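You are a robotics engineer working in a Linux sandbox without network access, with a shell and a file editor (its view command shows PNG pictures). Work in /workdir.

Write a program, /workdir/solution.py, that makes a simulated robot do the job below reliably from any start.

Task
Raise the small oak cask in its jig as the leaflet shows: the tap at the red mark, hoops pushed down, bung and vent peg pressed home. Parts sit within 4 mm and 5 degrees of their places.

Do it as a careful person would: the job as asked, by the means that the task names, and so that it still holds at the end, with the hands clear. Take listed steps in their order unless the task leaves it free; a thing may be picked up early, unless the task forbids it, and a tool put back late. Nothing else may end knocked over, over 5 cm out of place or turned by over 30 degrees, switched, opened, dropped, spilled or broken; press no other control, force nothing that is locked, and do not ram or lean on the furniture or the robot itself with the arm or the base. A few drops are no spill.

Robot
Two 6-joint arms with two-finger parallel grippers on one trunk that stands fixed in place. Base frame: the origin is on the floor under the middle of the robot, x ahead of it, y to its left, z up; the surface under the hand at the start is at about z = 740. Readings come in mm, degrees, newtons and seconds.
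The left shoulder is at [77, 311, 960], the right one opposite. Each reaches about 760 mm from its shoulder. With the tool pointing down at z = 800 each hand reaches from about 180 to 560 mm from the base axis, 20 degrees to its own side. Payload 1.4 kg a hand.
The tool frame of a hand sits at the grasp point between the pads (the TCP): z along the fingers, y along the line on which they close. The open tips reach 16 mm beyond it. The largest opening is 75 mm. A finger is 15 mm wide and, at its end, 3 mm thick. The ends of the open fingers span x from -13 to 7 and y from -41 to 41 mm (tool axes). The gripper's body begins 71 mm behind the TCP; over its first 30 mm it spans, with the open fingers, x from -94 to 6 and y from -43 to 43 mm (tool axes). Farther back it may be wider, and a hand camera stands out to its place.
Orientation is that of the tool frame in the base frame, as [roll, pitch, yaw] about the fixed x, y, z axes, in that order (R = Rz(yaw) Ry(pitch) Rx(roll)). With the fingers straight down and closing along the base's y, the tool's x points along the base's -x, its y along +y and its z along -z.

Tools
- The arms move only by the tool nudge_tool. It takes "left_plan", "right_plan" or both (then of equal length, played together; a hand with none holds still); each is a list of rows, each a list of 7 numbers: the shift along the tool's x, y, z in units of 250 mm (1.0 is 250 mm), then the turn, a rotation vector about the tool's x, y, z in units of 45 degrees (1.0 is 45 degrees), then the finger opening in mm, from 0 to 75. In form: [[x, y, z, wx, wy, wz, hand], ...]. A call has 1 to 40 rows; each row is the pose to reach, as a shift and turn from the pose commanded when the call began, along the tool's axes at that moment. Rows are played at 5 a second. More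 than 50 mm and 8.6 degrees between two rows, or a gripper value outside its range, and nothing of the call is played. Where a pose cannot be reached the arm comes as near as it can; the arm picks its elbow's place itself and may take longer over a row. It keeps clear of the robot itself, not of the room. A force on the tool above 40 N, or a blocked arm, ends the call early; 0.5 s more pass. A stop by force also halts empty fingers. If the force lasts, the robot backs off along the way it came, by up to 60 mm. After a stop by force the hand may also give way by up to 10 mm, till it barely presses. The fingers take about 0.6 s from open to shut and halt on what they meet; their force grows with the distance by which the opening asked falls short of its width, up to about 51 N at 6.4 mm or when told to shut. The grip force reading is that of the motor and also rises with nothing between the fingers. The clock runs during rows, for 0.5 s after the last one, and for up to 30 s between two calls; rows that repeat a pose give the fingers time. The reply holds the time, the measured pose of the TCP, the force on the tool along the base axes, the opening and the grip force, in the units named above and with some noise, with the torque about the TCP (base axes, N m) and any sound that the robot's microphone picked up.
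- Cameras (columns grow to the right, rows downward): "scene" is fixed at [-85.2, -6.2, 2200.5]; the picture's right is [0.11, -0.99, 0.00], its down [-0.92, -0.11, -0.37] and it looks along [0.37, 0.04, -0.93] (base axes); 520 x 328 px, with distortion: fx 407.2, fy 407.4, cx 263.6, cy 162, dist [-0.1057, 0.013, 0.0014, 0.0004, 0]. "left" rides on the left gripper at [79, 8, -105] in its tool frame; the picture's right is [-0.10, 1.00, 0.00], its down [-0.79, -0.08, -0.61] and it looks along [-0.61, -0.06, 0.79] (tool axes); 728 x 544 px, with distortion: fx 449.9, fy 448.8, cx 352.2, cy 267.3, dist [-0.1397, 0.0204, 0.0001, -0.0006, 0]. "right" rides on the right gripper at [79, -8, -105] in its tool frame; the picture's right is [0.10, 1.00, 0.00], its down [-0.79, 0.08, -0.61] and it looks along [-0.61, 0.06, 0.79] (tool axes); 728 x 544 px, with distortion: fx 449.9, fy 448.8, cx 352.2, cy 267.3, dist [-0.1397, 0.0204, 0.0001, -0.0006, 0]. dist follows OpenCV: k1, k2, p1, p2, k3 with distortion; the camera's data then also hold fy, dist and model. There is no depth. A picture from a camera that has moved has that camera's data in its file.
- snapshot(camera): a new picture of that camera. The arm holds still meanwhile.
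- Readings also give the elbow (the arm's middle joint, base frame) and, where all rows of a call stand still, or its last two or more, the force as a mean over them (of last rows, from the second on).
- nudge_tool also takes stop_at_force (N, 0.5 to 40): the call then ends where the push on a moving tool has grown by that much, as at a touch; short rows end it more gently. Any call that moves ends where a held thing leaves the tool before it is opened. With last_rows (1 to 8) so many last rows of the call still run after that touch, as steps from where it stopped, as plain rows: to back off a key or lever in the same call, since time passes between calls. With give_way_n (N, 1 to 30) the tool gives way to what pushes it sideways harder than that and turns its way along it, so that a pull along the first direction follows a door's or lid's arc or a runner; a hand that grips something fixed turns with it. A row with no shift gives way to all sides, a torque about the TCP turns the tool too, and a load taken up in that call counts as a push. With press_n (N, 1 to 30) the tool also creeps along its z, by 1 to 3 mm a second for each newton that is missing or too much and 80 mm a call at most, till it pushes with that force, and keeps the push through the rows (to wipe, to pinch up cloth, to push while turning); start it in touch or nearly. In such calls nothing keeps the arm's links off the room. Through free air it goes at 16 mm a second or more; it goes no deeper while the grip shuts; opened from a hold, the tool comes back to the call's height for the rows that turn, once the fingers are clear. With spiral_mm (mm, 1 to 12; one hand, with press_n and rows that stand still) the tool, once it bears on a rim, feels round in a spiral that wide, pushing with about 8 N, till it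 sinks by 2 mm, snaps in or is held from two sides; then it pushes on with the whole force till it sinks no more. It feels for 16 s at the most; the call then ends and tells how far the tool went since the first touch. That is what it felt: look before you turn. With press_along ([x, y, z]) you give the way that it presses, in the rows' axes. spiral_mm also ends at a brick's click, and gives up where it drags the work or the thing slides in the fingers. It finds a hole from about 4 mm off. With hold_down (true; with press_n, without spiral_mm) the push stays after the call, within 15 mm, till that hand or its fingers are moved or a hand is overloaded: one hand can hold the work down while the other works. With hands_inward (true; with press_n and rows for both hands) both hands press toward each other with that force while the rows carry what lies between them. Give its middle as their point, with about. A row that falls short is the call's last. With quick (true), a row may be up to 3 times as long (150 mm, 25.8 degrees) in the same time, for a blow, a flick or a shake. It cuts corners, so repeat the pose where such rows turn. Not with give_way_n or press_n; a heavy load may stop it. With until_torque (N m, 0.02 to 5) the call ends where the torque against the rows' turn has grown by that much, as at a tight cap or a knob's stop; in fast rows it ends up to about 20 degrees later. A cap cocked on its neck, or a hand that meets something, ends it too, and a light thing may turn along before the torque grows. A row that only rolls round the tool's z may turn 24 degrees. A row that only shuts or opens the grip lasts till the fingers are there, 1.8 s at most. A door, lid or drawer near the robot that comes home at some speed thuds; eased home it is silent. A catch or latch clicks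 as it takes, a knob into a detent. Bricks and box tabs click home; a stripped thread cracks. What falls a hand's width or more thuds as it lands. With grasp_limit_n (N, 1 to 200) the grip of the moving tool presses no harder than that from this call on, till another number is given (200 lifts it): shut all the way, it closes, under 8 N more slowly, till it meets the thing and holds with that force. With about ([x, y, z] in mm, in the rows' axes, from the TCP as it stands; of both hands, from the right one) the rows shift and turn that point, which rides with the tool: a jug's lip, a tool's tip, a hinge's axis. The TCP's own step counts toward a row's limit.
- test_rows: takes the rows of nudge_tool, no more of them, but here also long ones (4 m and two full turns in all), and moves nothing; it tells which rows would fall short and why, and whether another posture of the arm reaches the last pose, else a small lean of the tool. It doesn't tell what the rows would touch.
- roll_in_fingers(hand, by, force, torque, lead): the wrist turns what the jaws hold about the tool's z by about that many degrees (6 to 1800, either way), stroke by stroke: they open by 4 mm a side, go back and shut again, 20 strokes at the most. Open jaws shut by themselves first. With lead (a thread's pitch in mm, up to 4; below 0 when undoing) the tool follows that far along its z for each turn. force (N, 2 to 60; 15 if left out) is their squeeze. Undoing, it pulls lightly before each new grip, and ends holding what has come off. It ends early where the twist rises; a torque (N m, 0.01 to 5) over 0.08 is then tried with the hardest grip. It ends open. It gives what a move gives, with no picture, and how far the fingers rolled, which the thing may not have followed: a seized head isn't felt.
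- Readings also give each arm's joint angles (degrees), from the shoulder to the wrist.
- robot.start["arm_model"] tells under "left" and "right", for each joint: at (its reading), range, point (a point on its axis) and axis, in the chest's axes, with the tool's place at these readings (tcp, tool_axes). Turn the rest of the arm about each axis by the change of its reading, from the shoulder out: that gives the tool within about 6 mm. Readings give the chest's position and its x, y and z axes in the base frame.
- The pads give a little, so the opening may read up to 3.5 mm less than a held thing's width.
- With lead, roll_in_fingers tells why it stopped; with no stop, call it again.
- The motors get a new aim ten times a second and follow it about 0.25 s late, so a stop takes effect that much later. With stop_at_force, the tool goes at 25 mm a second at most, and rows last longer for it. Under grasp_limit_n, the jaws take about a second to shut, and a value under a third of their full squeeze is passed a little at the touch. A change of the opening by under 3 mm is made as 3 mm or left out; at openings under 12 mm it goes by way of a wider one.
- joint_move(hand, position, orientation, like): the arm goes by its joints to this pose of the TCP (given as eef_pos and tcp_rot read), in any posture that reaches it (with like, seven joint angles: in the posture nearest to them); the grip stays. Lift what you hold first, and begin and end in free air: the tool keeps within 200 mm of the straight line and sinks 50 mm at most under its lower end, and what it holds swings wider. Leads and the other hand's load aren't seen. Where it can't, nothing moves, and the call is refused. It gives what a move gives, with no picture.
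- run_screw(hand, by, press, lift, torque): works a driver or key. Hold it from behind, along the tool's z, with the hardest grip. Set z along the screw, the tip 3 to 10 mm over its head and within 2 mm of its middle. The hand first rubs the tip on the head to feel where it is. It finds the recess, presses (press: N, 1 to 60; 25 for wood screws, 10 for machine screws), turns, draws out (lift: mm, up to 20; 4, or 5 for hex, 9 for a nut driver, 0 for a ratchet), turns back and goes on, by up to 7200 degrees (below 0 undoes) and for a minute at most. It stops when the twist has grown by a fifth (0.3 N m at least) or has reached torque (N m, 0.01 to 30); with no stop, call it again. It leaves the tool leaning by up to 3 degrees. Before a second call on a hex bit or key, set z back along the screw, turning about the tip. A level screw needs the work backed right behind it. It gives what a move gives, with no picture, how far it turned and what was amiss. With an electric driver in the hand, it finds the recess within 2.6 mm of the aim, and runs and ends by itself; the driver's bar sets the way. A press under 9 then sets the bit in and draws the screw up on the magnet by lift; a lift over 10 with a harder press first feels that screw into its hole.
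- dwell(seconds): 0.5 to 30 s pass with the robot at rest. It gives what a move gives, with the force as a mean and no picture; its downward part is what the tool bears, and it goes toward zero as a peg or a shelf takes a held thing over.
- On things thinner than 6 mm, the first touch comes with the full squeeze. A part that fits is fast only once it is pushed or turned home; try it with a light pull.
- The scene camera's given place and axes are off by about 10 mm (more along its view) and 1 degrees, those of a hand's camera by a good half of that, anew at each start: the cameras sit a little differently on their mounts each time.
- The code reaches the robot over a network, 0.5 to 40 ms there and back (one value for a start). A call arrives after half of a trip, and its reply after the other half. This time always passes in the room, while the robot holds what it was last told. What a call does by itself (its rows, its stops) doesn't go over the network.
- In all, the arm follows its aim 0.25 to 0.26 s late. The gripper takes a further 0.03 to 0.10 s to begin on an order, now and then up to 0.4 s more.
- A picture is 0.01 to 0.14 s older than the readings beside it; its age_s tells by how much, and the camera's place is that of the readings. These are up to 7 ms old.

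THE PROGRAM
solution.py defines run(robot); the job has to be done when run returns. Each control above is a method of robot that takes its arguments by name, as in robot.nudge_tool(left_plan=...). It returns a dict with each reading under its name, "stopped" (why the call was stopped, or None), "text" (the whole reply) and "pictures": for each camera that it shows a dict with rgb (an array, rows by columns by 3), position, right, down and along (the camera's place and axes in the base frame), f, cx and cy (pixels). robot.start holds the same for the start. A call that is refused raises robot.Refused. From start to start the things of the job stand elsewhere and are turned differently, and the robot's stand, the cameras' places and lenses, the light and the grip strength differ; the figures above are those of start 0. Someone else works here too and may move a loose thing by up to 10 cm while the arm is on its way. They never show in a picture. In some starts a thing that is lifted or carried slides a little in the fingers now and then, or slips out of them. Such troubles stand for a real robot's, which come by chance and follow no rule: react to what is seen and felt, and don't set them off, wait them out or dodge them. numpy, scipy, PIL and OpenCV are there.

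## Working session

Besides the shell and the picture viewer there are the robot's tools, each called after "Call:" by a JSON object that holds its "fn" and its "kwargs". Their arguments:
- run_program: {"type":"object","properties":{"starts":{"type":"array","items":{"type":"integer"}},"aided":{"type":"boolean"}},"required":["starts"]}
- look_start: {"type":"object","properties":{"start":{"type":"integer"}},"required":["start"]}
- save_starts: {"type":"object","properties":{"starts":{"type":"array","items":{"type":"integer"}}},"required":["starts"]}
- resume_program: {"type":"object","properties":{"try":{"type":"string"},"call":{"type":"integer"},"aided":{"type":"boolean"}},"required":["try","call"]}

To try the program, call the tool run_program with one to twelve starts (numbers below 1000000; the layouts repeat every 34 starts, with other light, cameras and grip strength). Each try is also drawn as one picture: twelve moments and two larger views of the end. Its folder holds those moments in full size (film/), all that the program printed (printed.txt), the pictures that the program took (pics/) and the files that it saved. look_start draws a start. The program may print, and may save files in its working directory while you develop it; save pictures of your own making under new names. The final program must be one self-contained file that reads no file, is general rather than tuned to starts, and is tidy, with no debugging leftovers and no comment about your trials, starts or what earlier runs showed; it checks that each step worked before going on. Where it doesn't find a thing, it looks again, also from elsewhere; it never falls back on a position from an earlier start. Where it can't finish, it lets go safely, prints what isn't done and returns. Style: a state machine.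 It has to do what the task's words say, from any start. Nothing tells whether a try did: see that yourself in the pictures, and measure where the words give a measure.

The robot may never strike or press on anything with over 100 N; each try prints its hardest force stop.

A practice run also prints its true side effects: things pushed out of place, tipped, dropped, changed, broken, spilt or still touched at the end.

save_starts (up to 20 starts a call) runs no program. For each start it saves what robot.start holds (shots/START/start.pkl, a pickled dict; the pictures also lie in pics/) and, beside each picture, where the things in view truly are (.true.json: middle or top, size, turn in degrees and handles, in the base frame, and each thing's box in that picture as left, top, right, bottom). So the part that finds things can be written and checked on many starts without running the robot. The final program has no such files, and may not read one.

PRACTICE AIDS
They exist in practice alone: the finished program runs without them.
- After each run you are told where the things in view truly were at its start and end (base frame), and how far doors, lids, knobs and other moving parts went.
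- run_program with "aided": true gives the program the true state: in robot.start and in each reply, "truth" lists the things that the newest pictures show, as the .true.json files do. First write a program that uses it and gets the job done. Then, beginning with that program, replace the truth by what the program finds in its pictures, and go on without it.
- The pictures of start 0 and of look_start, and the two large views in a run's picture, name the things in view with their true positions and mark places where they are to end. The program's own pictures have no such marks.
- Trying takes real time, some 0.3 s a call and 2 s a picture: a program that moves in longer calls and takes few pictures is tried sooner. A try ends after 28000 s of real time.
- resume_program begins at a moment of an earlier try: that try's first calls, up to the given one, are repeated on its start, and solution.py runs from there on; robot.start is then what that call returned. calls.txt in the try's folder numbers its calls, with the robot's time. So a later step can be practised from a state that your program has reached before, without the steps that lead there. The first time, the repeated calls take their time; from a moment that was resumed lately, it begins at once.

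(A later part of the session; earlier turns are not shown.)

```bash
cd /workdir/dev; cat src/40_sight.py src/50_arm.py
```

```text
# ---------------------------------------------------------------- sight

class View:
    """One picture, and the pose of the camera that took it."""

    def __init__(self, picture, at, hand=None):
        self.rgb = picture["rgb"]
        self.pose, self.hand = at, hand
        self.focal = np.array([picture["f"], picture.get("fy", picture["f"])], np.float32)
        self.centre = np.array([picture["cx"], picture["cy"]], np.float32)
        self.lens = [float(k) for k in picture.get("dist", [0] * 5)]
        self.size = np.array([self.rgb.shape[1], self.rgb.shape[0] * (0.79 if hand else 1)])
        self.covered = np.zeros(self.rgb.shape[:2], np.uint8)

    @lru_cache(4)
    def light(self):
        """The picture in linear light, and its logarithm."""
        linear = cv2.GaussianBlur(cv2.LUT(self.rgb, np.float32(np.linspace(0, 1, 256) ** 2.2)), (0, 0), 0.7)
        return linear, cv2.log(255 * cv2.pow(linear, 1 / 2.2) + 8)

    def cover(self, hand):
        """Marks the pixels that the fingers hide."""
        for corners in hand.shape.corners[:64].reshape(8, 8, 3):
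            cv2.fillConvexPoly(self.covered, cv2.convexHull(self.project(apply(hand.pose, corners)).astype(np.int32)), 1)
        self.covered = cv2.dilate(self.covered, np.ones((9, 9), np.uint8))

    def pixels(self, points):
        """Where points given in the camera's frame appear."""
        depth = np.maximum(points[..., 2], 1.0)
        x, y = points[..., 0] / depth, points[..., 1] / depth
        r = np.minimum(x * x + y * y, 2.0)
        k1, k2, p1, p2, k3 = self.lens
        gain = 1 + r * (k1 + r * (k2 + r * k3))
        bent = [x * gain + 2 * p1 * x * y + p2 * (r + 2 * x * x), y * gain + p1 * (r + 2 * y * y) + 2 * p2 * x * y]
        return np.stack(bent, -1) * self.focal + self.centre

    def project(self, points):
        return self.pixels(apply(inv(self.pose), points))

    def inside(self, pixels, border=5):
        return ((pixels > border) & (pixels < self.size - border)).all(-1)

    @lru_cache(32)
    def materials(self):
        """How likely each material is at each pixel (0 to 255); a hand camera's picture is halved for this."""
        tones = self.light()[1] @ TO_TONES.astype(np.float32)
        pixels, shown = self.shows(np.stack(grid(np.arange(230, 740, 9), np.arange(-480, 560, 9), [TABLE]), -1))
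        bare = sample(tones, pixels[None, shown if shown.sum() > 50 else slice(None)])[0]
        common = np.median(bare, 0)
        for _ in range(3):
            common = np.median(bare[np.argsort(norm((bare - common) * [0.2, 1, 1]))[:len(bare) // 2]], 0)
        tones = (cv2.pyrDown(tones) if self.hand else tones) - common
        odds = []
        for kind, tone in enumerate(np.float32(TONES)):
            away = tones - tone
            away[..., 0] -= np.clip(away[..., 0], 0.2 * (kind == KIND["table"]), TOP_LIGHT)
            odds.append(cv2.pow(1 + (away * away) @ np.float32([0.2, 0.055, 0.07]) ** -2 / 6, -5))
        return np.uint8(255 * np.array(odds) / (sum(odds) + 0.003))

    def chance(self, kinds, pixels):
        """How likely it is that the pixels show one of some materials."""
        return sample(self.materials()[kinds].sum(0, np.float32), pixels / (2 if self.hand else 1)) / 255

    def shows(self, points):
        """Pixels of points, and which of them lie in the picture and clear of the fingers."""
        seen = apply(inv(self.pose), points)
        pixels = self.pixels(seen)
        shown = self.inside(pixels) & (norm(seen[..., :2]) < 1.3 * seen[..., 2])
        return pixels, shown & (sample(self.covered, pixels.reshape(-1, pixels.shape[-2], 2)).reshape(shown.shape) == 0)

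    @lru_cache(3)
    def slopes(self, blur):
        """Steps of log colour to the right and downward, at a scale of so many pixels."""
        soft = cv2.GaussianBlur(self.light()[1], (0, 0), blur)
        return [cv2.Sobel(soft, -1, dx, 1 - dx, ksize=1, scale=1.25 * np.hypot(blur, 1.5)) for dx in (1, 0)]


def sample(image, pixels):
    pixels = np.ascontiguousarray(pixels, np.float32)
    return cv2.remap(image, pixels, None, cv2.INTER_LINEAR, borderMode=cv2.BORDER_REPLICATE)


def cast(scene, eye, rays):
    """Depth, material and normal of what each ray meets first, the table included."""
    depth = np.where(rays[:, 2] < -1e-3, (TABLE - eye[2]) / np.minimum(rays[:, 2], -1e-3), 1e4)
    beyond = (np.abs(eye[:2] + rays[:, :2] * depth[:, None] - [510, 80]) > [370, 580]).any(1)
    kind, normal = np.where(beyond, KIND["unknown"], KIND["table"]), np.tile(UP, (len(rays), 1))
    for body in scene:
        R = body.pose[:3, :3]
        t, material, facing = body.shape.cast(apply(inv(body.pose), eye), rays @ R)
        closer = t < depth
        depth[closer], kind[closer], normal[closer] = t[closer], material[closer], facing[closer] @ R.T
    return depth, kind, normal


def expect(view, body, scene, most=420):
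    """The edges of a body that should show in a view, each with the colour step to look for."""
    to_camera = inv(view.pose) @ body.pose
    points, along = body.shape.outline(inv(to_camera)[:3, 3])
    seen, along = apply(to_camera, points), along @ to_camera[:3, :3].T
    across = np.cross(unit(seen), along)
    keep = np.flatnonzero((seen[:, 2] > 40) & view.inside(view.pixels(seen)) & (norm(across) > 0.25))
    keep = keep[np.linspace(0, len(keep) - 1, min(len(keep), 2 * most)).astype(int)]
    points, seen, along, across = points[keep], seen[keep], along[keep], unit(across[keep])
    reach = norm(seen)
    probes = unit(seen) + np.multiply.outer(np.array([0.4, -0.4, 2.2, -2.2]) / view.focal[0], across)
    depth, kind, normal = cast(scene, view.pose[:3, 3], unit(probes).reshape(-1, 3) @ view.pose[:3, :3].T)
    depth, kind, normal = depth.reshape(4, -1), kind.reshape(4, -1), normal.reshape(4, -1, 3)
    shown = np.abs(np.minimum(depth[0], depth[1]) - reach) < 2.5
    differs = (kind[0] != kind[1]) | (np.abs(depth[0] - depth[1]) > 4) | ((normal[0] * normal[1]).sum(1) < 0.8)
    vague = kind == KIND["unknown"]
    clean = (kind[:2] == kind[2:]).all(0) & (depth > reach + np.where(vague, 25, -12)).all(0)
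    colour = COLOURS[kind] + TOP_LIGHT * normal[..., 2:]
    step = (colour[0] + colour[2] - colour[1] - colour[3]) / 2
    light = step.mean(1, keepdims=True)
    probe = unit((step - light) / 0.08 ** 2 + light / 0.33 ** 2)
    signed = ((kind[0] != kind[1]) | (np.abs(light[:, 0]) > 0.17)) & ~vague.any(0)
    probe[~signed] = unit([1, 1, 1])
    pixels = view.pixels(seen)
    tangent = unit(view.pixels(seen + along) - pixels)
    normal = np.c_[-tangent[:, 1], tangent[:, 0]]
    normal *= np.sign(((view.pixels(seen + across) - pixels) * normal).sum(1))[:, None]
    keep = np.flatnonzero(shown & differs & clean)
    keep = keep[np.linspace(0, len(keep) - 1, min(len(keep), most)).astype(int)]
    return SimpleNamespace(
        view=view, body=body, points=points[keep], pixels=pixels[keep], normal=normal[keep], probe=probe[keep],
        size=np.clip((step * probe).sum(1) * signed, 0.25, 0.6)[keep], signed=signed[keep], firm=(kind[0] != kind[1])[keep])


def measure(edges, reach):
    """Adds to expected edges the four likeliest offsets (pixels along their normals) and their strengths."""
    count = len(edges.points)
    steps = np.arange(-reach - 1, reach + 2)
    tangent = edges.normal[:, ::-1] * [-1, 1]
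    at = (edges.pixels[:, None, None] + edges.normal[:, None, None] * steps[:, None, None]
          + tangent[:, None, None] * np.linspace(-2.4, 2.4, 5)[:, None]).reshape(count, -1, 2)
    linear, log = [sample(image, at).reshape(count, -1, 5, 3).mean(2) for image in edges.view.light()]
    response = ((log[:, 2:] - log[:, :-2]) * edges.probe[:, None]).sum(2) / (0.3 * edges.size[:, None])
    response = np.where(edges.signed[:, None], response, np.abs(response))
    peak = np.where((response == ndimage.maximum_filter1d(response, 3, axis=1)) & (response > 0.3), response, 0)
    peak[:, [0, -1]] = 0
    rows, best = np.arange(count)[:, None], np.argsort(-peak, axis=1)[:, :4]
    edges.strength = np.minimum(peak[rows, best], 1) ** 1.5 * np.where(edges.firm, 1, 0.6)[:, None]
    best = np.clip(best, 2, 2 * reach - 2)
    change = (linear[:, 2:] - linear[:, :-2]) / (linear.mean(1, keepdims=True) + 1e-3)
    curve = np.stack([(change[rows, best + k] * change[rows, best]).sum(2) for k in range(-2, 3)], -1)
    top = curve[..., 1:4].argmax(-1) + 1
    a, b, c = [np.take_along_axis(curve, (top + k)[..., None], -1)[..., 0] for k in (-1, 0, 1)]
    edges.offset = best + top - 2 - reach + np.clip(0.5 * (c - a) / np.maximum(2 * b - a - c, 1e-9), -0.7, 0.7)
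    return edges


class Loose:
    """Lets the pose of a body or a view vary: by so many mm and degrees (one sigma) in a pivot frame."""

    def __init__(self, thing, sigma, pivot=np.eye(4), riders=()):
        self.thing, self.sigma = thing, np.asarray(sigma, float)
        self.frame = thing.pose @ pivot
        self.seats = {item: inv(self.frame) @ item.pose for item in (thing, *riders)}
        self.state, self.covariance = np.zeros(6), np.eye(6)

    def poses(self, item, states):
        return self.frame @ twist(states * self.sigma) @ self.seats[item]

    def set(self, state):
        self.state = state
        for item in self.seats:
            item.pose = self.poses(item, state)

    def moves(self, edges):
        return edges.view in self.seats or edges.body in self.seats

    def pixels(self, edges, states):
        camera, body = [self.poses(item, states) if item in self.seats else item.pose for item in (edges.view, edges.body)]
        return edges.view.pixels(apply(inv(camera) @ body, edges.points))


def thin(edges, count):
    """The firmest edges, at most so many."""
    order = np.flatnonzero(edges.firm if edges.firm.sum() > 25 else np.ones_like(edges.firm))
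    order = order[np.linspace(0, len(order) - 1, min(len(order), count)).astype(int)]
    return SimpleNamespace(**{k: v[order] if isinstance(v, np.ndarray) else v for k, v in vars(edges).items()})


def agreement(edges, pixels, blur):
    """How well the picture shows the expected steps at each set of pixels, summed over the edges."""
    right, down = [sample(slope, pixels) for slope in edges.view.slopes(blur)]
    response = ((right * edges.normal[:, :1] + down * edges.normal[:, 1:]) * edges.probe).sum(-1) / edges.size
    response = np.where(edges.signed, response, 0.5 * np.abs(response))
    return (np.clip(response, -0.2, 0.8) * edges.view.inside(pixels, 2)).sum(-1)


def search(loose, expected):
    """Coarse step: draws poses from the prior and closes in on those that suit the pictures best."""
    expected = [thin(e, max(30, 130 // len(expected))) for e in expected]
    rng = np.random.default_rng(0)
    states = np.r_[[loose.state], rng.normal(size=(2500, 6)) * 1.2]
    for blur, spread in ((5.0, 0.3), (3.0, 0.15), (2.0, 0.07), (1.5, 0.0)):
        score = sum(agreement(e, loose.pixels(e, states), blur) for e in expected) - 0.25 * (states ** 2).sum(1)
        best = states[np.argsort(-score)[:30]]
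        states = np.r_[best, best[(rng.random(1200) ** 2 * 30).astype(int)] + spread * rng.normal(size=(1200, 6))]
    loose.set(best[0])


def shares(residual, strength, scale):
    weight = strength * np.exp(-0.5 * (residual / scale) ** 2)
    return weight / (weight.sum(1, keepdims=True) + 0.12)


def fit(views, bodies, scene, loose, coarse=()):
    """Moves the loose things until the edges of the bodies lie on the edges in the pictures.

    scene(view) lists all that the view may show. Returns for each body the share of its edges against other
    materials that were found, their number, and the share found of the fainter edges within it.
    """
    def expected(wanted=lambda view, body: True):
        pairs = [(view, body) for view in views for body in bodies if wanted(view, body)]
        return [e for e in (expect(view, body, scene(view)) for view, body in pairs) if len(e.points) > 3]

    for k, item in enumerate(coarse):
        unsure = [thing for later in coarse[k + 1:] for thing in later.seats]
        edges = expected(lambda view, body: (body in item.seats) != (view in item.seats) and body not in unsure)
        if edges:
            search(item, edges)
    nudges = np.r_[np.zeros((1, 6)), 1e-3 * np.eye(6)]
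    size = 6 * len(loose)
    for reach, scales in ((11, (5, 4, 3, 2.5)), (6, (2, 1.5, 1.2, 1.2, 1.2))):
        marks = [measure(e, reach) for e in expected()]
        for scale in scales:
            A, b = np.eye(size), -np.concatenate([np.zeros(0)] + [item.state for item in loose])
            for e in marks:
                J = np.zeros((len(e.points), size))
                for k, item in enumerate(loose):
                    if item.moves(e):
                        moved = item.pixels(e, item.state + nudges)
                        J[:, 6 * k:6 * k + 6] = 1e3 * ((moved[1:] - moved[0]) * e.normal).sum(-1).T
                now = ((e.view.project(apply(e.body.pose, e.points)) - e.pixels) * e.normal).sum(1)
                residual = e.offset - now[:, None]
                e.found = shares(residual, e.strength, scale)
                weight = e.found / (0.8 * scale ** 2)
                A += (J.T * weight.sum(1)) @ J
                b += J.T @ (weight * residual).sum(1)
            covariance = np.linalg.inv(A)
            for k, item in enumerate(loose):
                part = slice(6 * k, 6 * k + 6)
                item.set(item.state + (1.3 if scale > 1.2 else 1) * covariance[part] @ b)
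                item.covariance = covariance[part, part] * np.outer(item.sigma, item.sigma)
    result = {}
    for body in bodies:
        found, firm = np.hstack([np.zeros((2, 0))] + [[e.found.sum(1), e.firm] for e in marks if e.body is body])
        share, faint = [(found * part).sum() / (0.88 * part.sum() + 2) for part in (firm, 1 - firm)]
        result[body] = SimpleNamespace(share=share, faint=faint, count=int(firm.sum()))
    return result


def mosaic(views, x, y, z, kinds):
    """Maps at height z of how likely some materials are, and of how well each place was seen."""
    points = np.stack(grid(x, y, [TABLE + z]), -1).reshape(len(x), len(y), 3)
    likely, weight = np.zeros((len(kinds), len(x), len(y))), np.full((len(x), len(y)), 1e-3)
    for view in views:
        pixels, shown = view.shows(points)
        steep = shown * unit(view.pose[:3, 3] - points)[..., 2] ** 3
        likely += [steep * view.chance(WOODS if kind in WOODS else [kind], pixels) for kind in kinds]
        weight += steep
    return np.float32(likely / weight), weight


def candidates(views, shape, yaws, middle, reach, count, z=0.0, step=2.5):
    """The likeliest poses of a shape that stands upright at height z, from the colours in the views."""
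    x, y = [np.arange(c - r, c + r, step) for c, r in zip(middle, reach)]
    height = 2 * shape.half[2]
    kinds = sorted({*shape.kinds, *(tube[4] for tube in shape.tubes)} - {KIND["unknown"]})
    likely, weight = mosaic(views, x, y, z + shape.middle[2] + 0.1 * height, kinds + [KIND["oak"]])
    hidden = np.float32(np.where(weight < 0.01, 0.35, 0.5 * likely[-1]))
    size = int((norm(shape.half[:2]) + 0.5 * height + 14) / step)
    down = np.stack(grid(*[np.arange(-size, size + 1) * step] * 2, [-1e4]), -1)
    scores = []
    for yaw in yaws:
        depth, kind, _ = [a.reshape(2 * size + 1, -1) for a in shape.cast(UP * 1e4, unit(apply(turn(2, -yaw), down)))]
        solid = np.isfinite(depth)
        gap = ndimage.distance_transform_edt(~solid) * step
        around = np.minimum(gap / (0.5 * height), 1) * (gap < 0.5 * height + 12)
        score = 0
        for material, alike in zip(kinds, likely):
            on = solid & (kind == material)
            inside, outside = [cv2.filter2D(image, -1, np.float32(part / max(part.sum(), 1)), borderType=cv2.BORDER_CONSTANT)
                               for image, part in ((alike + hidden, on), (alike, around))]
            score = score + (inside - outside) * (1 if on.sum() > 0.1 * solid.sum() else 0.3)
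        scores.append(score)
    scores, found = np.array(scores), []
    while len(found) < count and scores.max() > 0.12:
        k, i, j = np.unravel_index(scores.argmax(), scores.shape)
        found.append((on_table(x[i], y[j], yaws[k], z), scores[k, i, j]))
        scores[:, np.hypot(x[:, None] - x[i], y - y[j]) < max(12, 0.6 * shape.half[:2].min())] = 0
    return found


# ---------------------------------------------------------------- motion

class NoWay(Trouble):
    """No free path was found."""


class LostGrip(Trouble):
    """The held thing has left the fingers."""


@lru_cache(60)
def hand_spheres(width):
    """Rows of x, y, z and radius that cover the gripper and its camera in the tool frame."""
    rows = []
    for z, count in ((15, 3), (10, 4), (4, 5), (-3, 5), (-10, 6), (-19, 6), (-31, 5), (-45, 5), (-58, 6)):
        thick, back = [np.interp(-z, -line[:, 2], line[:, k]) for line, k in ((FINGER_FRONT, 1), (FINGER_BACK, 0))]
        radius = max(thick, 2.6) / 2
        rows += [(x, side * (width / 2 + radius), z, radius)
                 for x in np.linspace(7 - radius, back + radius, count) for side in (1, -1)]
    rows += [(x, y, -75, 16) for x in np.linspace(-83, -5, 5) for y in (-32, -11, 11, 32)]
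    rows += [(-76, 0, -95, 26), (-44, 0, -108, 38), (-44, 0, -140, 38), (-85, 0, -166, 42), (82, 0, -109, 27)]
    return np.array(rows + [(x, 0, -113, 15) for x in (0, 18, 36, 54)], float)


def fence(x0, x1, y0, y1, z0, z1):
    return Body("fence", Shape().box(x0, x1, y0, y1, z0, z1, "unknown", False), np.eye(4))


class Arm:
    """One arm: its state, its paths through the room, and their execution against the joints' friction."""

    LEVER = np.array([8.0, 8.0, 6.0, 4.5, 3.5, 2.0])
    STIFFNESS = np.array([80.0, 80.0, 80.0, 10.0, 10.0, 10.0])
    FOLDED = np.array([-22.0, 118.0, 50.0, 0.0, 0.0])
    FRICTION = np.array([0.27, 1.1, 0.5, 0.42, 0.47, 0.35])

    def __init__(self, cell, hand):
        self.cell, self.hand = cell, hand
        self.kinematics = Kinematics(cell.robot.start, hand)
        self.calibration = Calibration(self.kinematics, hand)
        self.local = np.eye(4)
        self.held, self.grip = None, None
        self.read(cell.robot.start)
        self.command, self.opening = self.q.copy(), 75.0
        self.sag = np.array([0.0, 0.0, -0.35, 0.1, 0.0, 0.0])
        self.in_step, self.free, self.settled = True, True, 0

    # state

    def read(self, reply):
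        R = Rotation.from_euler("xyz", reply[self.hand + "_tcp_rot"], degrees=True).as_matrix()
        self.q = self.kinematics.solve(pose(R, reply[self.hand + "_eef_pos"]))[0]
        self.width = reply[self.hand + "_width"]
        self.force = np.array(reply[self.hand + "_wrist_force"], float)
        self.carry()

    def carry(self):
        if self.held:
            self.held.pose = self.tool() @ self.grip

    def tool(self, q=None):
        return self.local @ self.calibration.tool(self.q if q is None else q)

    def solve(self, T):
        return self.calibration.solve(inv(self.local) @ T)

    @contextmanager
    def unbiased(self):
        """Sets aside the correction that holds only near the present posture."""
        kept, self.local = self.local, np.eye(4)
        try:
            yield
        finally:
            self.local = kept

    def take(self, body):
        self.held, self.grip = body, None if body is None else inv(self.tool()) @ body.pose

    def bodies(self):
        """The hand and the limbs as things that can hide others from a camera."""
        joints = self.kinematics.forward(self.q)[1]
        limbs, corners = Shape(), 38 * np.array([(1, 1, 0), (1, -1, 0), (-1, 0, 1), (-1, 0, -1)])
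        for a, b in zip(joints[1:4], joints[2:5]):
            limbs.block(np.r_[a + corners, b + corners], "unknown", False)
        return [Body("hand", hand_shape(round(self.width, 1)), self.tool()), Body("arm", limbs, np.eye(4))]

    # clearance

    def spheres(self, q, width=None):
        """Centres and radii of spheres that cover the hand and the arm from the elbow on."""
        rows = hand_spheres(round(max(self.width, self.opening) if width is None else width, 1))
        joints = self.kinematics.forward(q)[1]
        share = np.linspace(0, 1, 7)[:, None]
        fore = joints[..., 2:3, :] + share * (joints[..., 3:4, :] - joints[..., 2:3, :])
        upper = joints[..., 1:2, :] + share[4:6] * (joints[..., 2:3, :] - joints[..., 1:2, :])
        points = np.concatenate([apply(self.tool(q), rows[:, :3]), joints[..., 4:5, :], fore, upper], -2)
        return points, np.r_[rows[:, 3], 42, np.full(9, 46.0)]

    def laden(self, q, width=None):
        """The same spheres, and more for the held thing."""
        points, radii = self.spheres(q, width)
        if not self.held:
            return points, radii
        skin = self.held.shape.skin()
        return np.concatenate([points, apply(self.tool(q) @ self.grip, skin)], -2), np.r_[radii, np.ones(len(skin))]

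    def gaps(self, q, width=None, skip=(), loaded=True):
        """Least distance of the arm and its load from everything else, for each posture."""
        spheres, other = (self.laden if loaded else self.spheres)(q, width), self.cell.other(self)
        gap = self.cell.gaps(*spheres, (self.held, *skip))
        return gap if other in skip else np.minimum(gap, apart(spheres, other.spheres(other.q)) - 25)

    # paths

    def steps(self, a, b, size=12.0):
        count = int((np.abs(b - a) * self.LEVER).sum() / 1.5 / size) + 1
        return a + (b - a) * np.arange(1, count + 1)[:, None] / count

    def climb(self, q, spare, rng):
        """Postures that lead step by step from q up into open space and back toward the shoulder."""
        home, chain, gap = np.r_[q[0], self.FOLDED], [], self.gaps(q[None])[0]
        for _ in range(24):
            trials = q + unit(rng.normal(size=(48, 6)) * [1, 1, 1, 1, 0.6, 0.4]) * np.clip(1.5 * gap, 10, 45) / self.LEVER
            gaps, (points, radii) = self.gaps(trials), self.laden(trials)
            low = (points[..., 2] - radii).min(-1)
            merit = np.minimum(gaps, 30) + 0.6 * np.minimum(low, 950) - 0.3 * norm((trials - home) * self.LEVER)
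            best = np.argmax(merit + 10 * np.minimum(spare(trials, gaps), 1))
            q, gap = trials[best], gaps[best]
            chain.append(q)
            if low[best] > 950 and gap > 30:
                break
        return chain + [home]

    def route(self, goal, margin=18.0):
        """Corner postures of a free way to the goal, from a lazily checked road map."""
        ends = np.array([self.q, goal])
        end_gaps, end_points = self.gaps(ends), self.tool(ends)[:, :3, 3]
        least_room = min(3, self.kinematics.room(ends).min() - 0.1)

        def spare(q, gaps):
            away = norm(self.tool(q)[:, None, :3, 3] - end_points)
            need = np.minimum(margin, (end_gaps + 0.12 * away - 2).min(1))
            return np.minimum(gaps - need, 5 * (self.kinematics.room(q) - least_room))

        def free(a, b):
            q = self.steps(a, b)
            return all((spare(part, self.gaps(part)) >= 0).all() for part in (q[::5], q))

        if free(*ends):
            return [goal]
        rng, nodes, checked = np.random.default_rng(0), ends, {}
        for _ in range(3):
            nodes = np.concatenate([nodes, *(self.climb(end, spare, rng) for end in ends)])
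            cost = norm((nodes[:, None] - nodes) * self.LEVER) ** 1.1 + 25
            for (i, j), good in checked.items():
                cost[i, j] = cost[j, i] = cost[i, j] * good
            for _ in range(120):
                before, chain = dijkstra(cost, indices=1, return_predecessors=True)[1], [0]
                while chain[-1] != 1 and before[0] >= 0:
                    chain.append(before[chain[-1]])
                for i, j in zip(chain, chain[1:]):
                    if (i, j) not in checked:
                        checked[i, j] = free(nodes[i], nodes[j])
                    if not checked[i, j]:
                        cost[i, j] = cost[j, i] = 0
                        break
                else:
                    if before[0] < 0:
                        break
                    return list(nodes[chain[1:]])
        raise NoWay(f"no free way for the {self.hand} arm")

    def travel(self, goal, margin=18.0, opening=None):
        """Goes to a posture round all that is known, slower where it passes close."""
        fine, last = [], self.q
        if opening is not None:
            self.opening = opening
        for corner in self.route(goal, margin):
            part = self.steps(last, corner, 4.0)
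            stride = np.clip(ndimage.minimum_filter1d(self.gaps(part), 9) / 4.5, 2, 9)
            mark = np.floor(np.cumsum(1 / stride))
            fine += list(part[:-1][np.diff(mark) > 0]) + [corner]
            last = corner
        self.play(np.array(fine))

    def straight(self, T, step=8.0):
        """Postures along the straight way of the tool to T."""
        way = untwist(inv(self.tool()) @ T)
        q, room = self.solve(between(self.tool(), T, int(max(norm(way[:3]), 3 * norm(way[3:])) / step) + 1))
        if room.min() < min(1.5, self.kinematics.room(self.q) - 0.5):
            raise Trouble(f"the {self.hand} arm cannot follow a straight way")
        return q

    def slide(self, T, step=8.0):
        self.play(self.straight(T, step))

    # execution

    def send(self, commands, opening=None, **options):
        """Plays commanded postures as rows."""
        if opening is not None:
            self.opening = float(np.clip(opening, 0, 75))
        limits = self.kinematics.limits + [0.3, -0.3]
        queue, last = [], self.command
        for q in np.clip(commands, limits[:, 0], limits[:, 1]):
            way = untwist(inv(self.kinematics.tool(last)) @ self.kinematics.tool(q))
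            count = int(max(norm(way[:3]) / 44, norm(way[3:]) / 7.5)) + 1
            queue += list(last + (q - last) * np.arange(1, count + 1)[:, None] / count)
            last = q
        for first in range(0, len(queue), 40):
            part = np.array(queue[first:first + 40])
            ways = untwist(inv(self.kinematics.tool(self.command)) @ self.kinematics.tool(part)) / np.repeat([250, 45], 3)
            rows = np.c_[ways, np.full(len(part), self.opening)].tolist()
            reply = self.cell.note(self.cell.robot.nudge_tool(**{self.hand + "_plan": rows}, **options))
            self.command = part[-1]
            if reply["stopped"]:
                self.command, self.in_step = self.q.copy(), False
                raise Trouble(f"the {self.hand} arm was stopped: {reply['stopped']}")

    def play(self, postures):
        """Moves through postures, leading each joint by as much as its friction holds it back."""
        change = np.diff(np.r_[[self.q], postures], axis=0)
        commands = postures + self.sag + 0.85 * self.FRICTION * np.clip(change / 0.1, -1, 1)
        self.free, self.settled = True, 0
        self.send([*commands, commands[-1], postures[-1] + self.sag])

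    def ease(self, T, step=4.0, force=None, point=(0, 0, 0), fade=8, tremor=1.8):
        """Goes straight to T with a tremor that frees the joints of their friction and then dies away.

        With a force (N), a point given in the tool frame comes to push on what it meets.
        """
        aims = self.straight(T, step) + self.sag
        lead = np.zeros(6) if force is None else self.deflection(force, point)
        bearing = np.zeros(6) if self.free else self.command - self.sag - self.q
        aims = np.r_[aims, np.tile(aims[-1], (fade + 1, 1))]
        aims += bearing + (lead - bearing) * np.minimum(np.arange(1, len(aims) + 1) / (len(aims) - fade + 1), 1)[:, None]
        sizes = np.r_[np.full(len(aims) - fade - 1, tremor), np.linspace(tremor, 0.6, fade), 0]
        self.free = force is None
        self.send(aims + (sizes * (-1) ** np.arange(len(sizes)))[:, None] * self.FRICTION * [1, 1, -1, 1, 1, 1])

    def settle(self, T, within=1.0, point=(0, 0, 0), tries=3):
        """Eases to T through free air until a point given in the tool frame is where T has it."""
        for _ in range(tries):
            self.ease(T)
            if self.in_step:
                self.sag = self.sag + np.clip(self.command - self.q - self.sag, -0.8, 0.8) / (self.settled + 2)
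                self.settled += 1
            else:
                self.command, self.in_step = self.q + self.sag, True
            error = apply(self.tool(), point) - apply(T, point)
            if norm(error * [1, 1, 0.5]) < within:
                break
        return error

    def set_opening(self, opening, **options):
        self.send([self.command] * 2, opening, **options)

    def deflection(self, force, point):
        """How far the joints' commands must lead for a point (tool frame) to push with a force (N)."""
        tool, joints, axes = self.kinematics.forward(self.q)
        return np.degrees(np.cross(axes, apply(tool, point) - joints) @ force / 1000 / self.STIFFNESS)


def apart(first, second):
    """Least distance between sets of spheres (many postures of the first) and one other set."""
    (a, ra), (b, rb) = first, second
    keep_a, keep_b = [(r > 12.5) | (np.arange(len(r)) % 6 == 0) for r in (ra, rb)]
    d = cdist(a[..., keep_a, :].reshape(-1, 3), b[keep_b]) - rb[keep_b]
    return (d.min(1).reshape(a.shape[:-2] + (-1,)) - ra[keep_a]).min(-1)
```

```bash
cd /workdir/dev; cat src/60_cell.py src/65_find.py src/67_survey.py src/70_grasp.py
```

```text
class Cell:
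    """The two arms, their cameras, and what is known of the things on the table."""

    def __init__(self, robot):
        self.robot = robot
        self.bodies = {}
        self.jig_free = True
        self.unseen = fence(150, 900, -700, 800, 700, 912)
        self.leaflet = Body("leaflet", Shape().box(0, 200, -170, 430, -20, 330, "unknown", False), on_table(738, 0) @ turn(1, 14))
        self.fences = [self.unseen, self.leaflet, fence(-300, 135, -600, 600, 0, 905), fence(-300, 70, -135, 135, 0, 1700),
                       fence(0, 1200, -1200, -575, 0, 930)]
        self.arms = {hand: Arm(self, hand) for hand in HANDS}

    def other(self, arm):
        return self.arms[HANDS[arm.hand == "left"]]

    def add(self, name, shape, at):
        self.bodies[name] = Body(name, shape, at)
        return self.bodies[name]

    def staves(self):
        return [body for body in self.bodies.values() if body.shape in (STAVE, TAP_STAVE)]

    def group(self, stand):
        """A stand and all that sits in it."""
        return [body for body in self.bodies.values() if stand is not None and stand in (body, body.stand)]

    @contextmanager
    def without(self, *bodies):
        """Leaves bodies out of the known things for a while."""
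        kept = self.bodies
        self.bodies = {name: body for name, body in kept.items() if body not in bodies}
        try:
            yield
        finally:
            self.bodies = kept

    def note(self, reply):
        for arm in self.arms.values():
            arm.read(reply)
        return reply

    def gaps(self, points, radii, skip=()):
        """Least distance of each set of spheres from the table and the things on it."""
        flat, sizes = points.reshape(-1, 3), np.broadcast_to(radii, points.shape[:-1]).ravel()
        gap = np.minimum(flat[:, 2] - sizes - TABLE, 80)
        for body in [*self.bodies.values(), *self.fences]:
            if body not in skip:
                box = apply(body.pose, body.shape.corners)
                near = np.flatnonzero(((flat > box.min(0) - 90) & (flat < box.max(0) + 90)).all(1))
                if len(near):
                    gap[near] = np.minimum(gap[near], body.shape.distance(apply(inv(body.pose), flat[near]), sizes[near]))
        return gap.reshape(points.shape[:-1]).min(-1)

    # looking

    def view_of(self, arm, picture):
        view = View(picture, arm.tool() @ arm.calibration.mount(), arm.hand)
        view.q, view.fingers = arm.q.copy(), hand_shape(round(arm.width, 1))
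        view.blockers = self.other(arm).bodies()
        view.cover(self.own_hand(view))
        return view

    def look(self, arm):
        self.note(self.robot.dwell(seconds=0.5))
        return self.view_of(arm, self.robot.snapshot(camera=arm.hand)["pictures"][arm.hand])

    def own_hand(self, view):
        return Body("hand", view.fingers, view.pose @ inv(self.arms[view.hand].calibration.mount()))

    def scene(self, view):
        return [*self.bodies.values(), *view.blockers, self.own_hand(view), self.leaflet]

    def renew(self, views):
        """Gives earlier views the camera poses of the present calibration."""
        for view in views:
            calibration = self.arms[view.hand].calibration
            view.pose = calibration.tool(view.q) @ calibration.mount()

    def viewpoints(self, arm, target, distance, elevation, count=6000, row=140):
        """Free postures from which the arm's camera has the target near the given row of its picture."""
        rng = np.random.default_rng(len(self.bodies))
        azimuth = heading(target - arm.kinematics.base) + rng.uniform(-110, 110, count)
        cameras = (shift(*target) @ turn(2, azimuth) @ turn(1, 90 + rng.uniform(*elevation, count))
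                   @ shift(0, 0, -rng.uniform(*distance, count)) @ turn(2, rng.uniform(-180, 180, count))
                   @ turn(0, -np.degrees(np.arctan((267 - row) / 450))))
        q, room = arm.solve(cameras @ inv(arm.calibration.mount()))
        q = q[room > 7][:300]
        return q[arm.gaps(q, skip=[self.other(arm)]) > 22] if len(q) else q

    def visible(self, arm, q, points, skip):
        """For each posture and point, whether the arm's camera would see the point."""
        mount = arm.calibration.mount()
        cameras = arm.tool(q) @ mount
        seen = apply(inv(cameras), points)
        x, y = seen[..., 0] / seen[..., 2], seen[..., 1] / seen[..., 2]
        shown = (seen[..., 2] > 60) & (np.abs(x) < 0.78) & (y > -0.58) & (y < 0.33)
        shown &= np.isinf(hand_shape(round(arm.opening)).cast(mount[:3, 3], unit(seen).reshape(-1, 3) @ mount[:3, :3].T)[0]).reshape(x.shape)
        tall = [body for body in self.bodies.values() if body not in skip and body.shape.half[2] > 20] + self.other(arm).bodies()
        for k, point in enumerate(points):
            shown[:, k] &= cast(tall, point, unit(cameras[:, :3, 3] - point))[0] > norm(seen[:, k])
        return shown

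    def park(self, arm):
        """Takes the arm out of the other's way, to its own side."""
        side = 1 if arm.hand == "left" else -1
        arm.local = np.eye(4)
        arm.travel(np.r_[18.0 * side, arm.FOLDED], opening=None if arm.held else 75)

    # calibration

    def sight_fingers(self, view):
        calibration = self.arms[view.hand].calibration
        hand, kept = self.own_hand(view), view.pose
        view.pose = hand.pose @ calibration.nominal
        loose = Loose(view, 1.3 * calibration.SIGMA[6:12])
        result = fit([view], [hand], lambda view: [hand, *self.bodies.values()], [loose], [loose])[hand]
        if result.share > 0.6:
            calibration.mounts.append((inv(hand.pose) @ view.pose, weight_of(loose.covariance, [0.2] * 3 + [0.1] * 3)))
        view.pose = kept

    def sight_jig(self, view):
        """Finds the jig in a view without trusting the camera's pose; returns where it appears to stand."""
        calibration = self.arms[view.hand].calibration
        known = self.bodies.get("jig")
        middle, reach = (known.pose[:2, 3], (70, 70)) if known else ((560, 50), (330, 420))
        yaws = heading(known.pose[:, 0]) + np.arange(-9, 10, 3) if known else np.arange(-180, 180, 6)
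        for at, _ in candidates([view], JIG, yaws, middle, reach, 1, step=2.5 if known else 4.0):
            jig = Body("jig", JIG, at)
            sight = apply(inv(at), view.pose[:3, 3])
            line = turn(2, heading(sight)) @ turn(1, np.degrees(np.arccos(unit(sight)[2])))
            loose = Loose(jig, [5, 5, 18, 3, 3, 3], shift(0, 0, 14) @ line)
            others = [body for body in self.bodies.values() if body is not known]
            fit([view], [jig], lambda view: [jig, self.own_hand(view), *view.blockers, *others], [loose], [loose])
            kept, loose = view.pose, Loose(view, [12, 12, 12, 3, 3, 3])
            result = fit([view], [jig], lambda view: [jig, self.own_hand(view), *view.blockers, *others], [loose])[jig]
            seen, view.pose = inv(jig.pose) @ view.pose, kept
            if result.share > 0.7 and result.faint > 0.45 and result.count > 40:
                calibration.sightings.append((view.q, seen, weight_of(loose.covariance, [0.5] * 3 + [0.08] * 3)))
                return at
        return None

    def calibrate(self, arm, distance, count):
        """Looks at the jig from postures that differ as much as they can from those used so far."""
        jig, views = self.bodies["jig"], []
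        options = self.viewpoints(arm, jig.pose[:3, 3] + 20 * UP, distance, (40, 88))
        options = options[arm.gaps(options) > 22]
        options = options[self.visible(arm, options, apply(jig.pose, JIG.skin()[:24]), [jig]).mean(1) > 0.75]
        chosen, spread = [], np.array([0.5, 1, 1, 1.3, 1.3, 0.6])
        used = [q for q, _, _ in arm.calibration.sightings] or [arm.q]
        while len(chosen) < min(count, len(options)):
            chosen.append(options[cdist(options * spread, np.array(used + chosen) * spread).min(1).argmax()])
        while chosen:
            arm.travel(chosen.pop(int(np.argmin(norm((chosen - arm.q) * arm.LEVER)))), 25)
            views.append(self.look(arm))
            if len(arm.calibration.mounts) < 5:
                self.sight_fingers(views[-1])
            self.sight_jig(views[-1])
            jig.pose = arm.calibration.update(jig.pose, np.array([30, 30, 5]) * self.jig_free)
        return views


# ---------------------------------------------------------------- finding things

WHOLE_TABLE = (540.0, 40.0), (330.0, 600.0)


def refine(cell, views, body, sigma, riders=(), pivot=np.eye(4)):
    """Fits a body, with all that rides on it, to the three views that show it best. Returns how well it fits."""
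    group = [body, *riders]
    points = apply(body.pose, body.shape.skin())

    def scene(view):
        return [other for other in cell.scene(view) if other not in group] + group

    def merit(view, shown):
        return -shown / norm(view.pose[:3, 3] - body.pose[:3, 3])

    views = sorted(views, key=lambda view: merit(view, view.shows(points)[1].mean()))[:6]
    if len(views) > 3:
        views = sorted(views, key=lambda view: merit(view, expect(view, body, scene(view)).firm.sum()))[:3]
    loose = Loose(body, sigma, pivot, riders)
    cameras = [Loose(view, [1.5, 1.5, 1.5, 0.3, 0.3, 0.3]) for view in views] if len(views) > 1 else []
    results = fit(views, group, scene, [loose, *cameras], [loose])
    for camera in cameras:
        camera.set(np.zeros(6))
    result = results[body]
    result.riders = [results[rider].share for rider in riders]
    return result


def seen(result, least=0.62):
    return result.share > least and result.count > 10


def vacant(cell, body, skip=()):
    """Whether a body is clear of all that is known."""
    points = apply(body.pose, body.shape.skin())
    return all(other.shape.distance(apply(inv(other.pose), points), np.zeros(len(points))).min() > -4
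               and norm(other.pose[:3, 3] - body.pose[:3, 3]) > 15
               for other in cell.bodies.values() if other is not body and other not in skip)


def find_rack(cell, views, name, region=WHOLE_TABLE):
    """Adds a rack that is not known yet, and the staves that stand in it."""
    for at, _ in candidates(views, RACK, np.arange(-180, 0, 4), *region, 12, step=4.0):
        if not vacant(cell, Body(name, RACK, at)):
            continue
        trials = []
        for flip in (0, 180):
            rack = Body(name, RACK, at @ shift(*RACK.middle[:2], 0) @ turn(2, flip) @ shift(*-RACK.middle[:2], 0))
            staves = [Body(f"{name} stave {k}", STAVE, rack.pose @ socket, rack) for k, socket in enumerate(SOCKETS)]
            result = refine(cell, views, rack, [6, 6, 0.5, 0.3, 0.3, 2.5], staves)
            trials.append((result.share + np.mean(result.riders), result, rack, staves))
        _, result, rack, staves = max(trials, key=lambda trial: trial[0])
        if seen(result) and np.median(result.riders) > 0.4:
            cell.bodies.update({body.name: body for body in (rack, *staves)})
            return True
    return False


def find_tap(cell, views):
    """Marks the stave that shows brass on its round face."""
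    def brass(stave):
        spots = apply(stave.pose, np.stack(grid([74, 82], [-3, 3], [40, 46]), -1))
        facing = [view for view in views if apply(inv(stave.pose), view.pose[:3, 3])[0] > 90]
        shown = [(view, *view.shows(spots)) for view in facing]
        return np.mean([view.chance([KIND["brass"]], pixels[None]).mean() for view, pixels, ok in shown if ok.all()] or [0])

    stave = max(cell.staves(), key=brass, default=None)
    if stave is None or brass(stave) < 0.25:
        return False
    stave.shape = TAP_STAVE
    return True


def find_flat(cell, views, name, shape, region=WHOLE_TABLE):
    """Adds a hoop or a lid that lies on the table, or moves it to where it lies now."""
    with cell.without(cell.bodies.get(name)):
        for at, _ in candidates(views, shape, [0], *region, 6):
            trial = Body(name, shape, at)
            if vacant(cell, trial) and identify(cell, views, trial):
                break
        else:
            return False
    cell.bodies.setdefault(name, trial).pose = trial.pose
    return True


def identify(cell, views, body):
    """Fits a flat part near its supposed pose. The two lids differ only in their inner edges."""
    result = refine(cell, views, body, [6, 6, 0.5, 0.3, 0.3, 12 * (body.shape is BOTTOM)])
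    if body.shape is BOTTOM and seen(result):
        turned = [Body(body.name, BOTTOM, body.pose @ turn(2, 36 * k)) for k in range(5)]
        fits = [(refine(cell, views, each, [0.7, 0.7, 0.3, 0.2, 0.2, 1]), each.pose) for each in turned]
        result, body.pose = max(fits, key=lambda pair: pair[0].faint)
    return seen(result) and (result.faint > 0.62 or body.shape not in (BOTTOM, HEAD))


def find_tray(cell, views, region=WHOLE_TABLE):
    """Adds the tray with the bung and the vent peg in it."""
    for spot, _ in candidates(views, BUNG, [0], *region, 3, z=TRAY_SEATS["bung"][2, 3]):
        for at, _ in candidates(views, TRAY, np.arange(-180, 0, 10), spot[:2, 3], (45, 45), 2):
            yaw = heading(at[:, 0]) + 180 * (apply(inv(at), spot[:3, 3])[0] > 0)
            tray = Body("tray", TRAY, spot @ turn(2, yaw) @ inv(TRAY_SEATS["bung"]))
            riders = [Body(name, shape, tray.pose @ TRAY_SEATS[name], tray) for name, shape in (("bung", BUNG), ("peg", PEG))]
            result = refine(cell, views, tray, [4, 4, 0.5, 0.3, 0.3, 10], riders)
            if seen(result) and result.riders[0] > 0.5:
                cell.bodies.update({body.name: body for body in (tray, *riders)})
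                return True
    return False


def find_leaflet(cell, views):
    """Puts the leaflet's fence at the near edge of the wide white patch beyond the jig."""
    x, y = np.arange(cell.bodies["jig"].pose[0, 3] + 110, 1000, 4), np.arange(-450, 650, 10)
    white = ndimage.binary_opening(mosaic(views, x, y, 0, [KIND["unknown"]])[0][0] > 0.4, np.ones((3, 8)))
    wide = np.flatnonzero(white.sum(1) > 18)
    if len(wide):
        span = y[white[wide[0]:wide[0] + 5].any(0)]
        cell.leaflet.shape = Shape().box(0, 200, span[0] - 15, span[-1] + 15, -20, 330, "unknown", False)
        cell.leaflet.pose = on_table(x[wide[0]] - 6, 0) @ turn(1, 12)


FLAT_PARTS = {"first iron hoop": IRON, "second iron hoop": IRON, "copper hoop": COPPER, "bottom": BOTTOM, "head": HEAD}
SWEEPS = [{"left": [(430, 400), (660, 420), (660, 120), (500, 90)], "right": [(440, -380), (660, -250), (400, -130), (600, -30)]},
          {"left": [(350, 250), (550, 520), (750, 450), (700, 250), (720, 30)],
           "right": [(330, 0), (350, -300), (520, -470), (720, -330), (700, -100)]}]


def look_down(cell, arm, spot, distance=(300, 420)):
    """A picture of a spot on the table from as steeply above as the arm can get; None if it cannot."""
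    target = np.r_[spot[:2], TABLE + 10]
    arm.local = np.eye(4)
    options = cell.viewpoints(arm, target, distance, (35, 88))
    options = options[arm.gaps(options) > 20] if len(options) else options
    if not len(options):
        return None
    steep = unit((arm.tool(options) @ arm.calibration.mount())[:, :3, 3] - target)[:, 2]
    clear = cell.visible(arm, options, target + ring(35, 0, 6), []).mean(1)
    arm.travel(options[np.argmax(steep + clear - np.abs(options[:, 4:]).sum(1) / 300)], 25, 75)
    return cell.look(arm)


def find_all(cell, views):
    """Adds what is not known yet, and returns the names of what is still missing."""
    cell.renew(views)
    missing = [name for name in ("first rack", "second rack") if name not in cell.bodies and not find_rack(cell, views, name)]
    if not any(stave.shape is TAP_STAVE for stave in cell.staves()) and not find_tap(cell, views):
        missing.append("tap stave")
    missing += [name for name, shape in FLAT_PARTS.items() if name not in cell.bodies and not find_flat(cell, views, name, shape)]
    if "tray" not in cell.bodies and not find_tray(cell, views):
        missing.append("tray")
    return missing


def survey(cell):
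    """Sweeps the table with both hand cameras, calibrates the arms on the jig and finds all parts."""
    views = [cell.view_of(arm, cell.robot.start["pictures"][arm.hand]) for arm in cell.arms.values()]
    for view in views:
        cell.sight_fingers(view)
        cell.arms[view.hand].calibration.update(np.eye(4), np.zeros(3))
    for arm in sorted(cell.arms.values(), key=lambda arm: -arm.tool()[2, 3]):
        cell.park(arm)
    missing = ["jig"]
    for sweep in SWEEPS:
        for arm in cell.arms.values():
            views += filter(None, (look_down(cell, arm, spot) for spot in sweep[arm.hand]))
            if "jig" not in cell.bodies:
                at = next((at for at in map(cell.sight_jig, views[:-5:-1]) if at is not None), None)
                if at is not None:
                    cell.add("jig", JIG, at)
            if "jig" in cell.bodies and len(arm.calibration.sightings) < 4:
                views += cell.calibrate(arm, (280, 380), 6 if cell.jig_free else 4)
                cell.jig_free = False
            cell.park(arm)
        missing = find_all(cell, views) if "jig" in cell.bodies else missing
        if not missing:
            find_leaflet(cell, views)
            cell.fences.remove(cell.unseen)
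            return
    raise Trouble("not found: " + ", ".join(missing))


# ---------------------------------------------------------------- choosing grasps

class Pinch:
    """The ways to pinch a part: at spots on its top whose y is the closing line, leaning about that line.

    With a skew the fingers come down turned by so many degrees, and their squeeze turns the part square to them.
    """

    def __init__(self, spots, width, depth, clearance, lift, skews=(0,), cost=0.0):
        self.width, self.depth, self.lift = width, depth, lift
        skew, flip, lean = grid(skews, [0, 180], np.arange(-20, 71, 5))
        ahead = 3.5 * np.clip(lean / 30, -1, 1)
        tools = (shift(0, 0, (5.1 - np.abs(ahead)) * np.abs(np.sin(np.radians(lean))) - depth)
                 @ turn(2, flip) @ DOWN @ turn(1, -lean) @ shift(-1.2 - ahead, 0, -15.8))
        spots = spots.reshape(-1, 1, 4, 4)
        self.poses, self.holds = [(spots @ each).reshape(-1, 4, 4) for each in (turn(2, skew) @ tools, tools)]
        self.costs = np.resize((lean / 35) ** 2 + (skew / 35) ** 2, len(self.poses)) + cost
        self.opening = width + 2 * clearance


AROUND = turn(2, np.arange(0, 360, 10))
PINCHES = {
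    IRON: Pinch(AROUND @ shift(0, 63.7, 20), 2, 10, 11, 30),
    COPPER: Pinch(AROUND @ shift(0, 68.5, 16), 2, 9, 11, 30),
    BOTTOM: Pinch(shift([-20, 0, 20], 0, 22), 16, 10.5, 20, 30, np.arange(-40, 41, 10)),
    HEAD: Pinch(AROUND[:18] @ shift(0, 0, 21), 37.5, 10, 10, 30),
    BUNG: Pinch(AROUND[:18] @ shift(0, 0, 28), 29, 10, 9, 30),
    PEG: Pinch(AROUND[:18] @ shift(0, 0, 36.5), 12, 13, 9, 30),
}
BY_FACES = Pinch(shift(57.6, 0, 150) @ turn(2, 90), 9.6, 18, 10, 34)
BY_SIDES = Pinch(shift(59.3, 0, 150), 38, 16, 8, 34, cost=1.0)
BY_TIP = Pinch(shift(59.3, 0, 150), 38, 10, 8, 34, cost=5.0)
STAVE_PINCHES = BY_FACES, BY_SIDES, BY_TIP
RELEASE = 8.0


def raised(T, lift):
    """A pose moved up by a height, or along a vector."""
    return shift(*(lift if np.ndim(lift) else lift * UP)) @ T


def strain(arm, tools, lift):
    """Postures for tool poses and for the same poses lifted, and a cost that grows toward the joints' limits."""
    q, room = arm.calibration.solve(np.stack([tools, raised(tools, lift)]))
    room = np.minimum(room, (q[..., 2] - 12) / 3).min(0)
    return q, np.where(room > 3.5, 7 / np.maximum(room, 1), np.inf)


def nearness(gap, least):
    return np.where(gap > least, 2 / np.maximum(gap, 0.5), np.inf)


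def rate(arm, tools, width, lift, skip=(), least=1.5):
    """What each tool pose costs an arm that comes from above; endless where it cannot be taken."""
    q, cost = strain(arm, tools, lift)
    able = np.isfinite(cost)
    if able.any():
        with arm.unbiased():
            gap = arm.gaps(q[:, able], width, (*skip, arm.cell.other(arm)), loaded=False).min(0)
        cost[able] += nearness(gap, least)
    return cost


def cheapest(arm, body, pinch, holds, costs, targets):
    """The least total cost over holds and targets, with the index of each."""
    tools = targets[:, None] @ holds
    bound = strain(arm, tools, pinch.lift)[1] + costs
    order = np.argsort(bound, axis=None)[:np.isfinite(bound).sum()]
    for first in range(0, len(order), 200):
        target, hold = np.unravel_index(order[first:first + 200], bound.shape)
        total = costs[hold] + rate(arm, tools[target, hold], pinch.width + RELEASE, pinch.lift, [body], 0.3)
        if np.isfinite(total).any():
            return total.min(), hold[total.argmin()], target[total.argmin()]
    return np.inf, None, None


def plan_move(cell, body, pinch, targets, hands=HANDS):
    """The cheapest arm, grasp and target for moving a body; None if there is none."""
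    moves = []
    for arm in (cell.arms[hand] for hand in hands):
        costs = rate(arm, body.pose @ pinch.poses, pinch.opening, pinch.lift) + pinch.costs
        able = np.flatnonzero(np.isfinite(costs))
        cost, hold, target = cheapest(arm, body, pinch, pinch.holds[able], costs[able], targets)
        if np.isfinite(cost):
            moves.append(SimpleNamespace(arm=arm, body=body, pinch=pinch, grasp=pinch.poses[able[hold]],
                                         hold=pinch.holds[able[hold]], target=targets[target], cost=cost))
    return min(moves, key=lambda move: move.cost, default=None)
```

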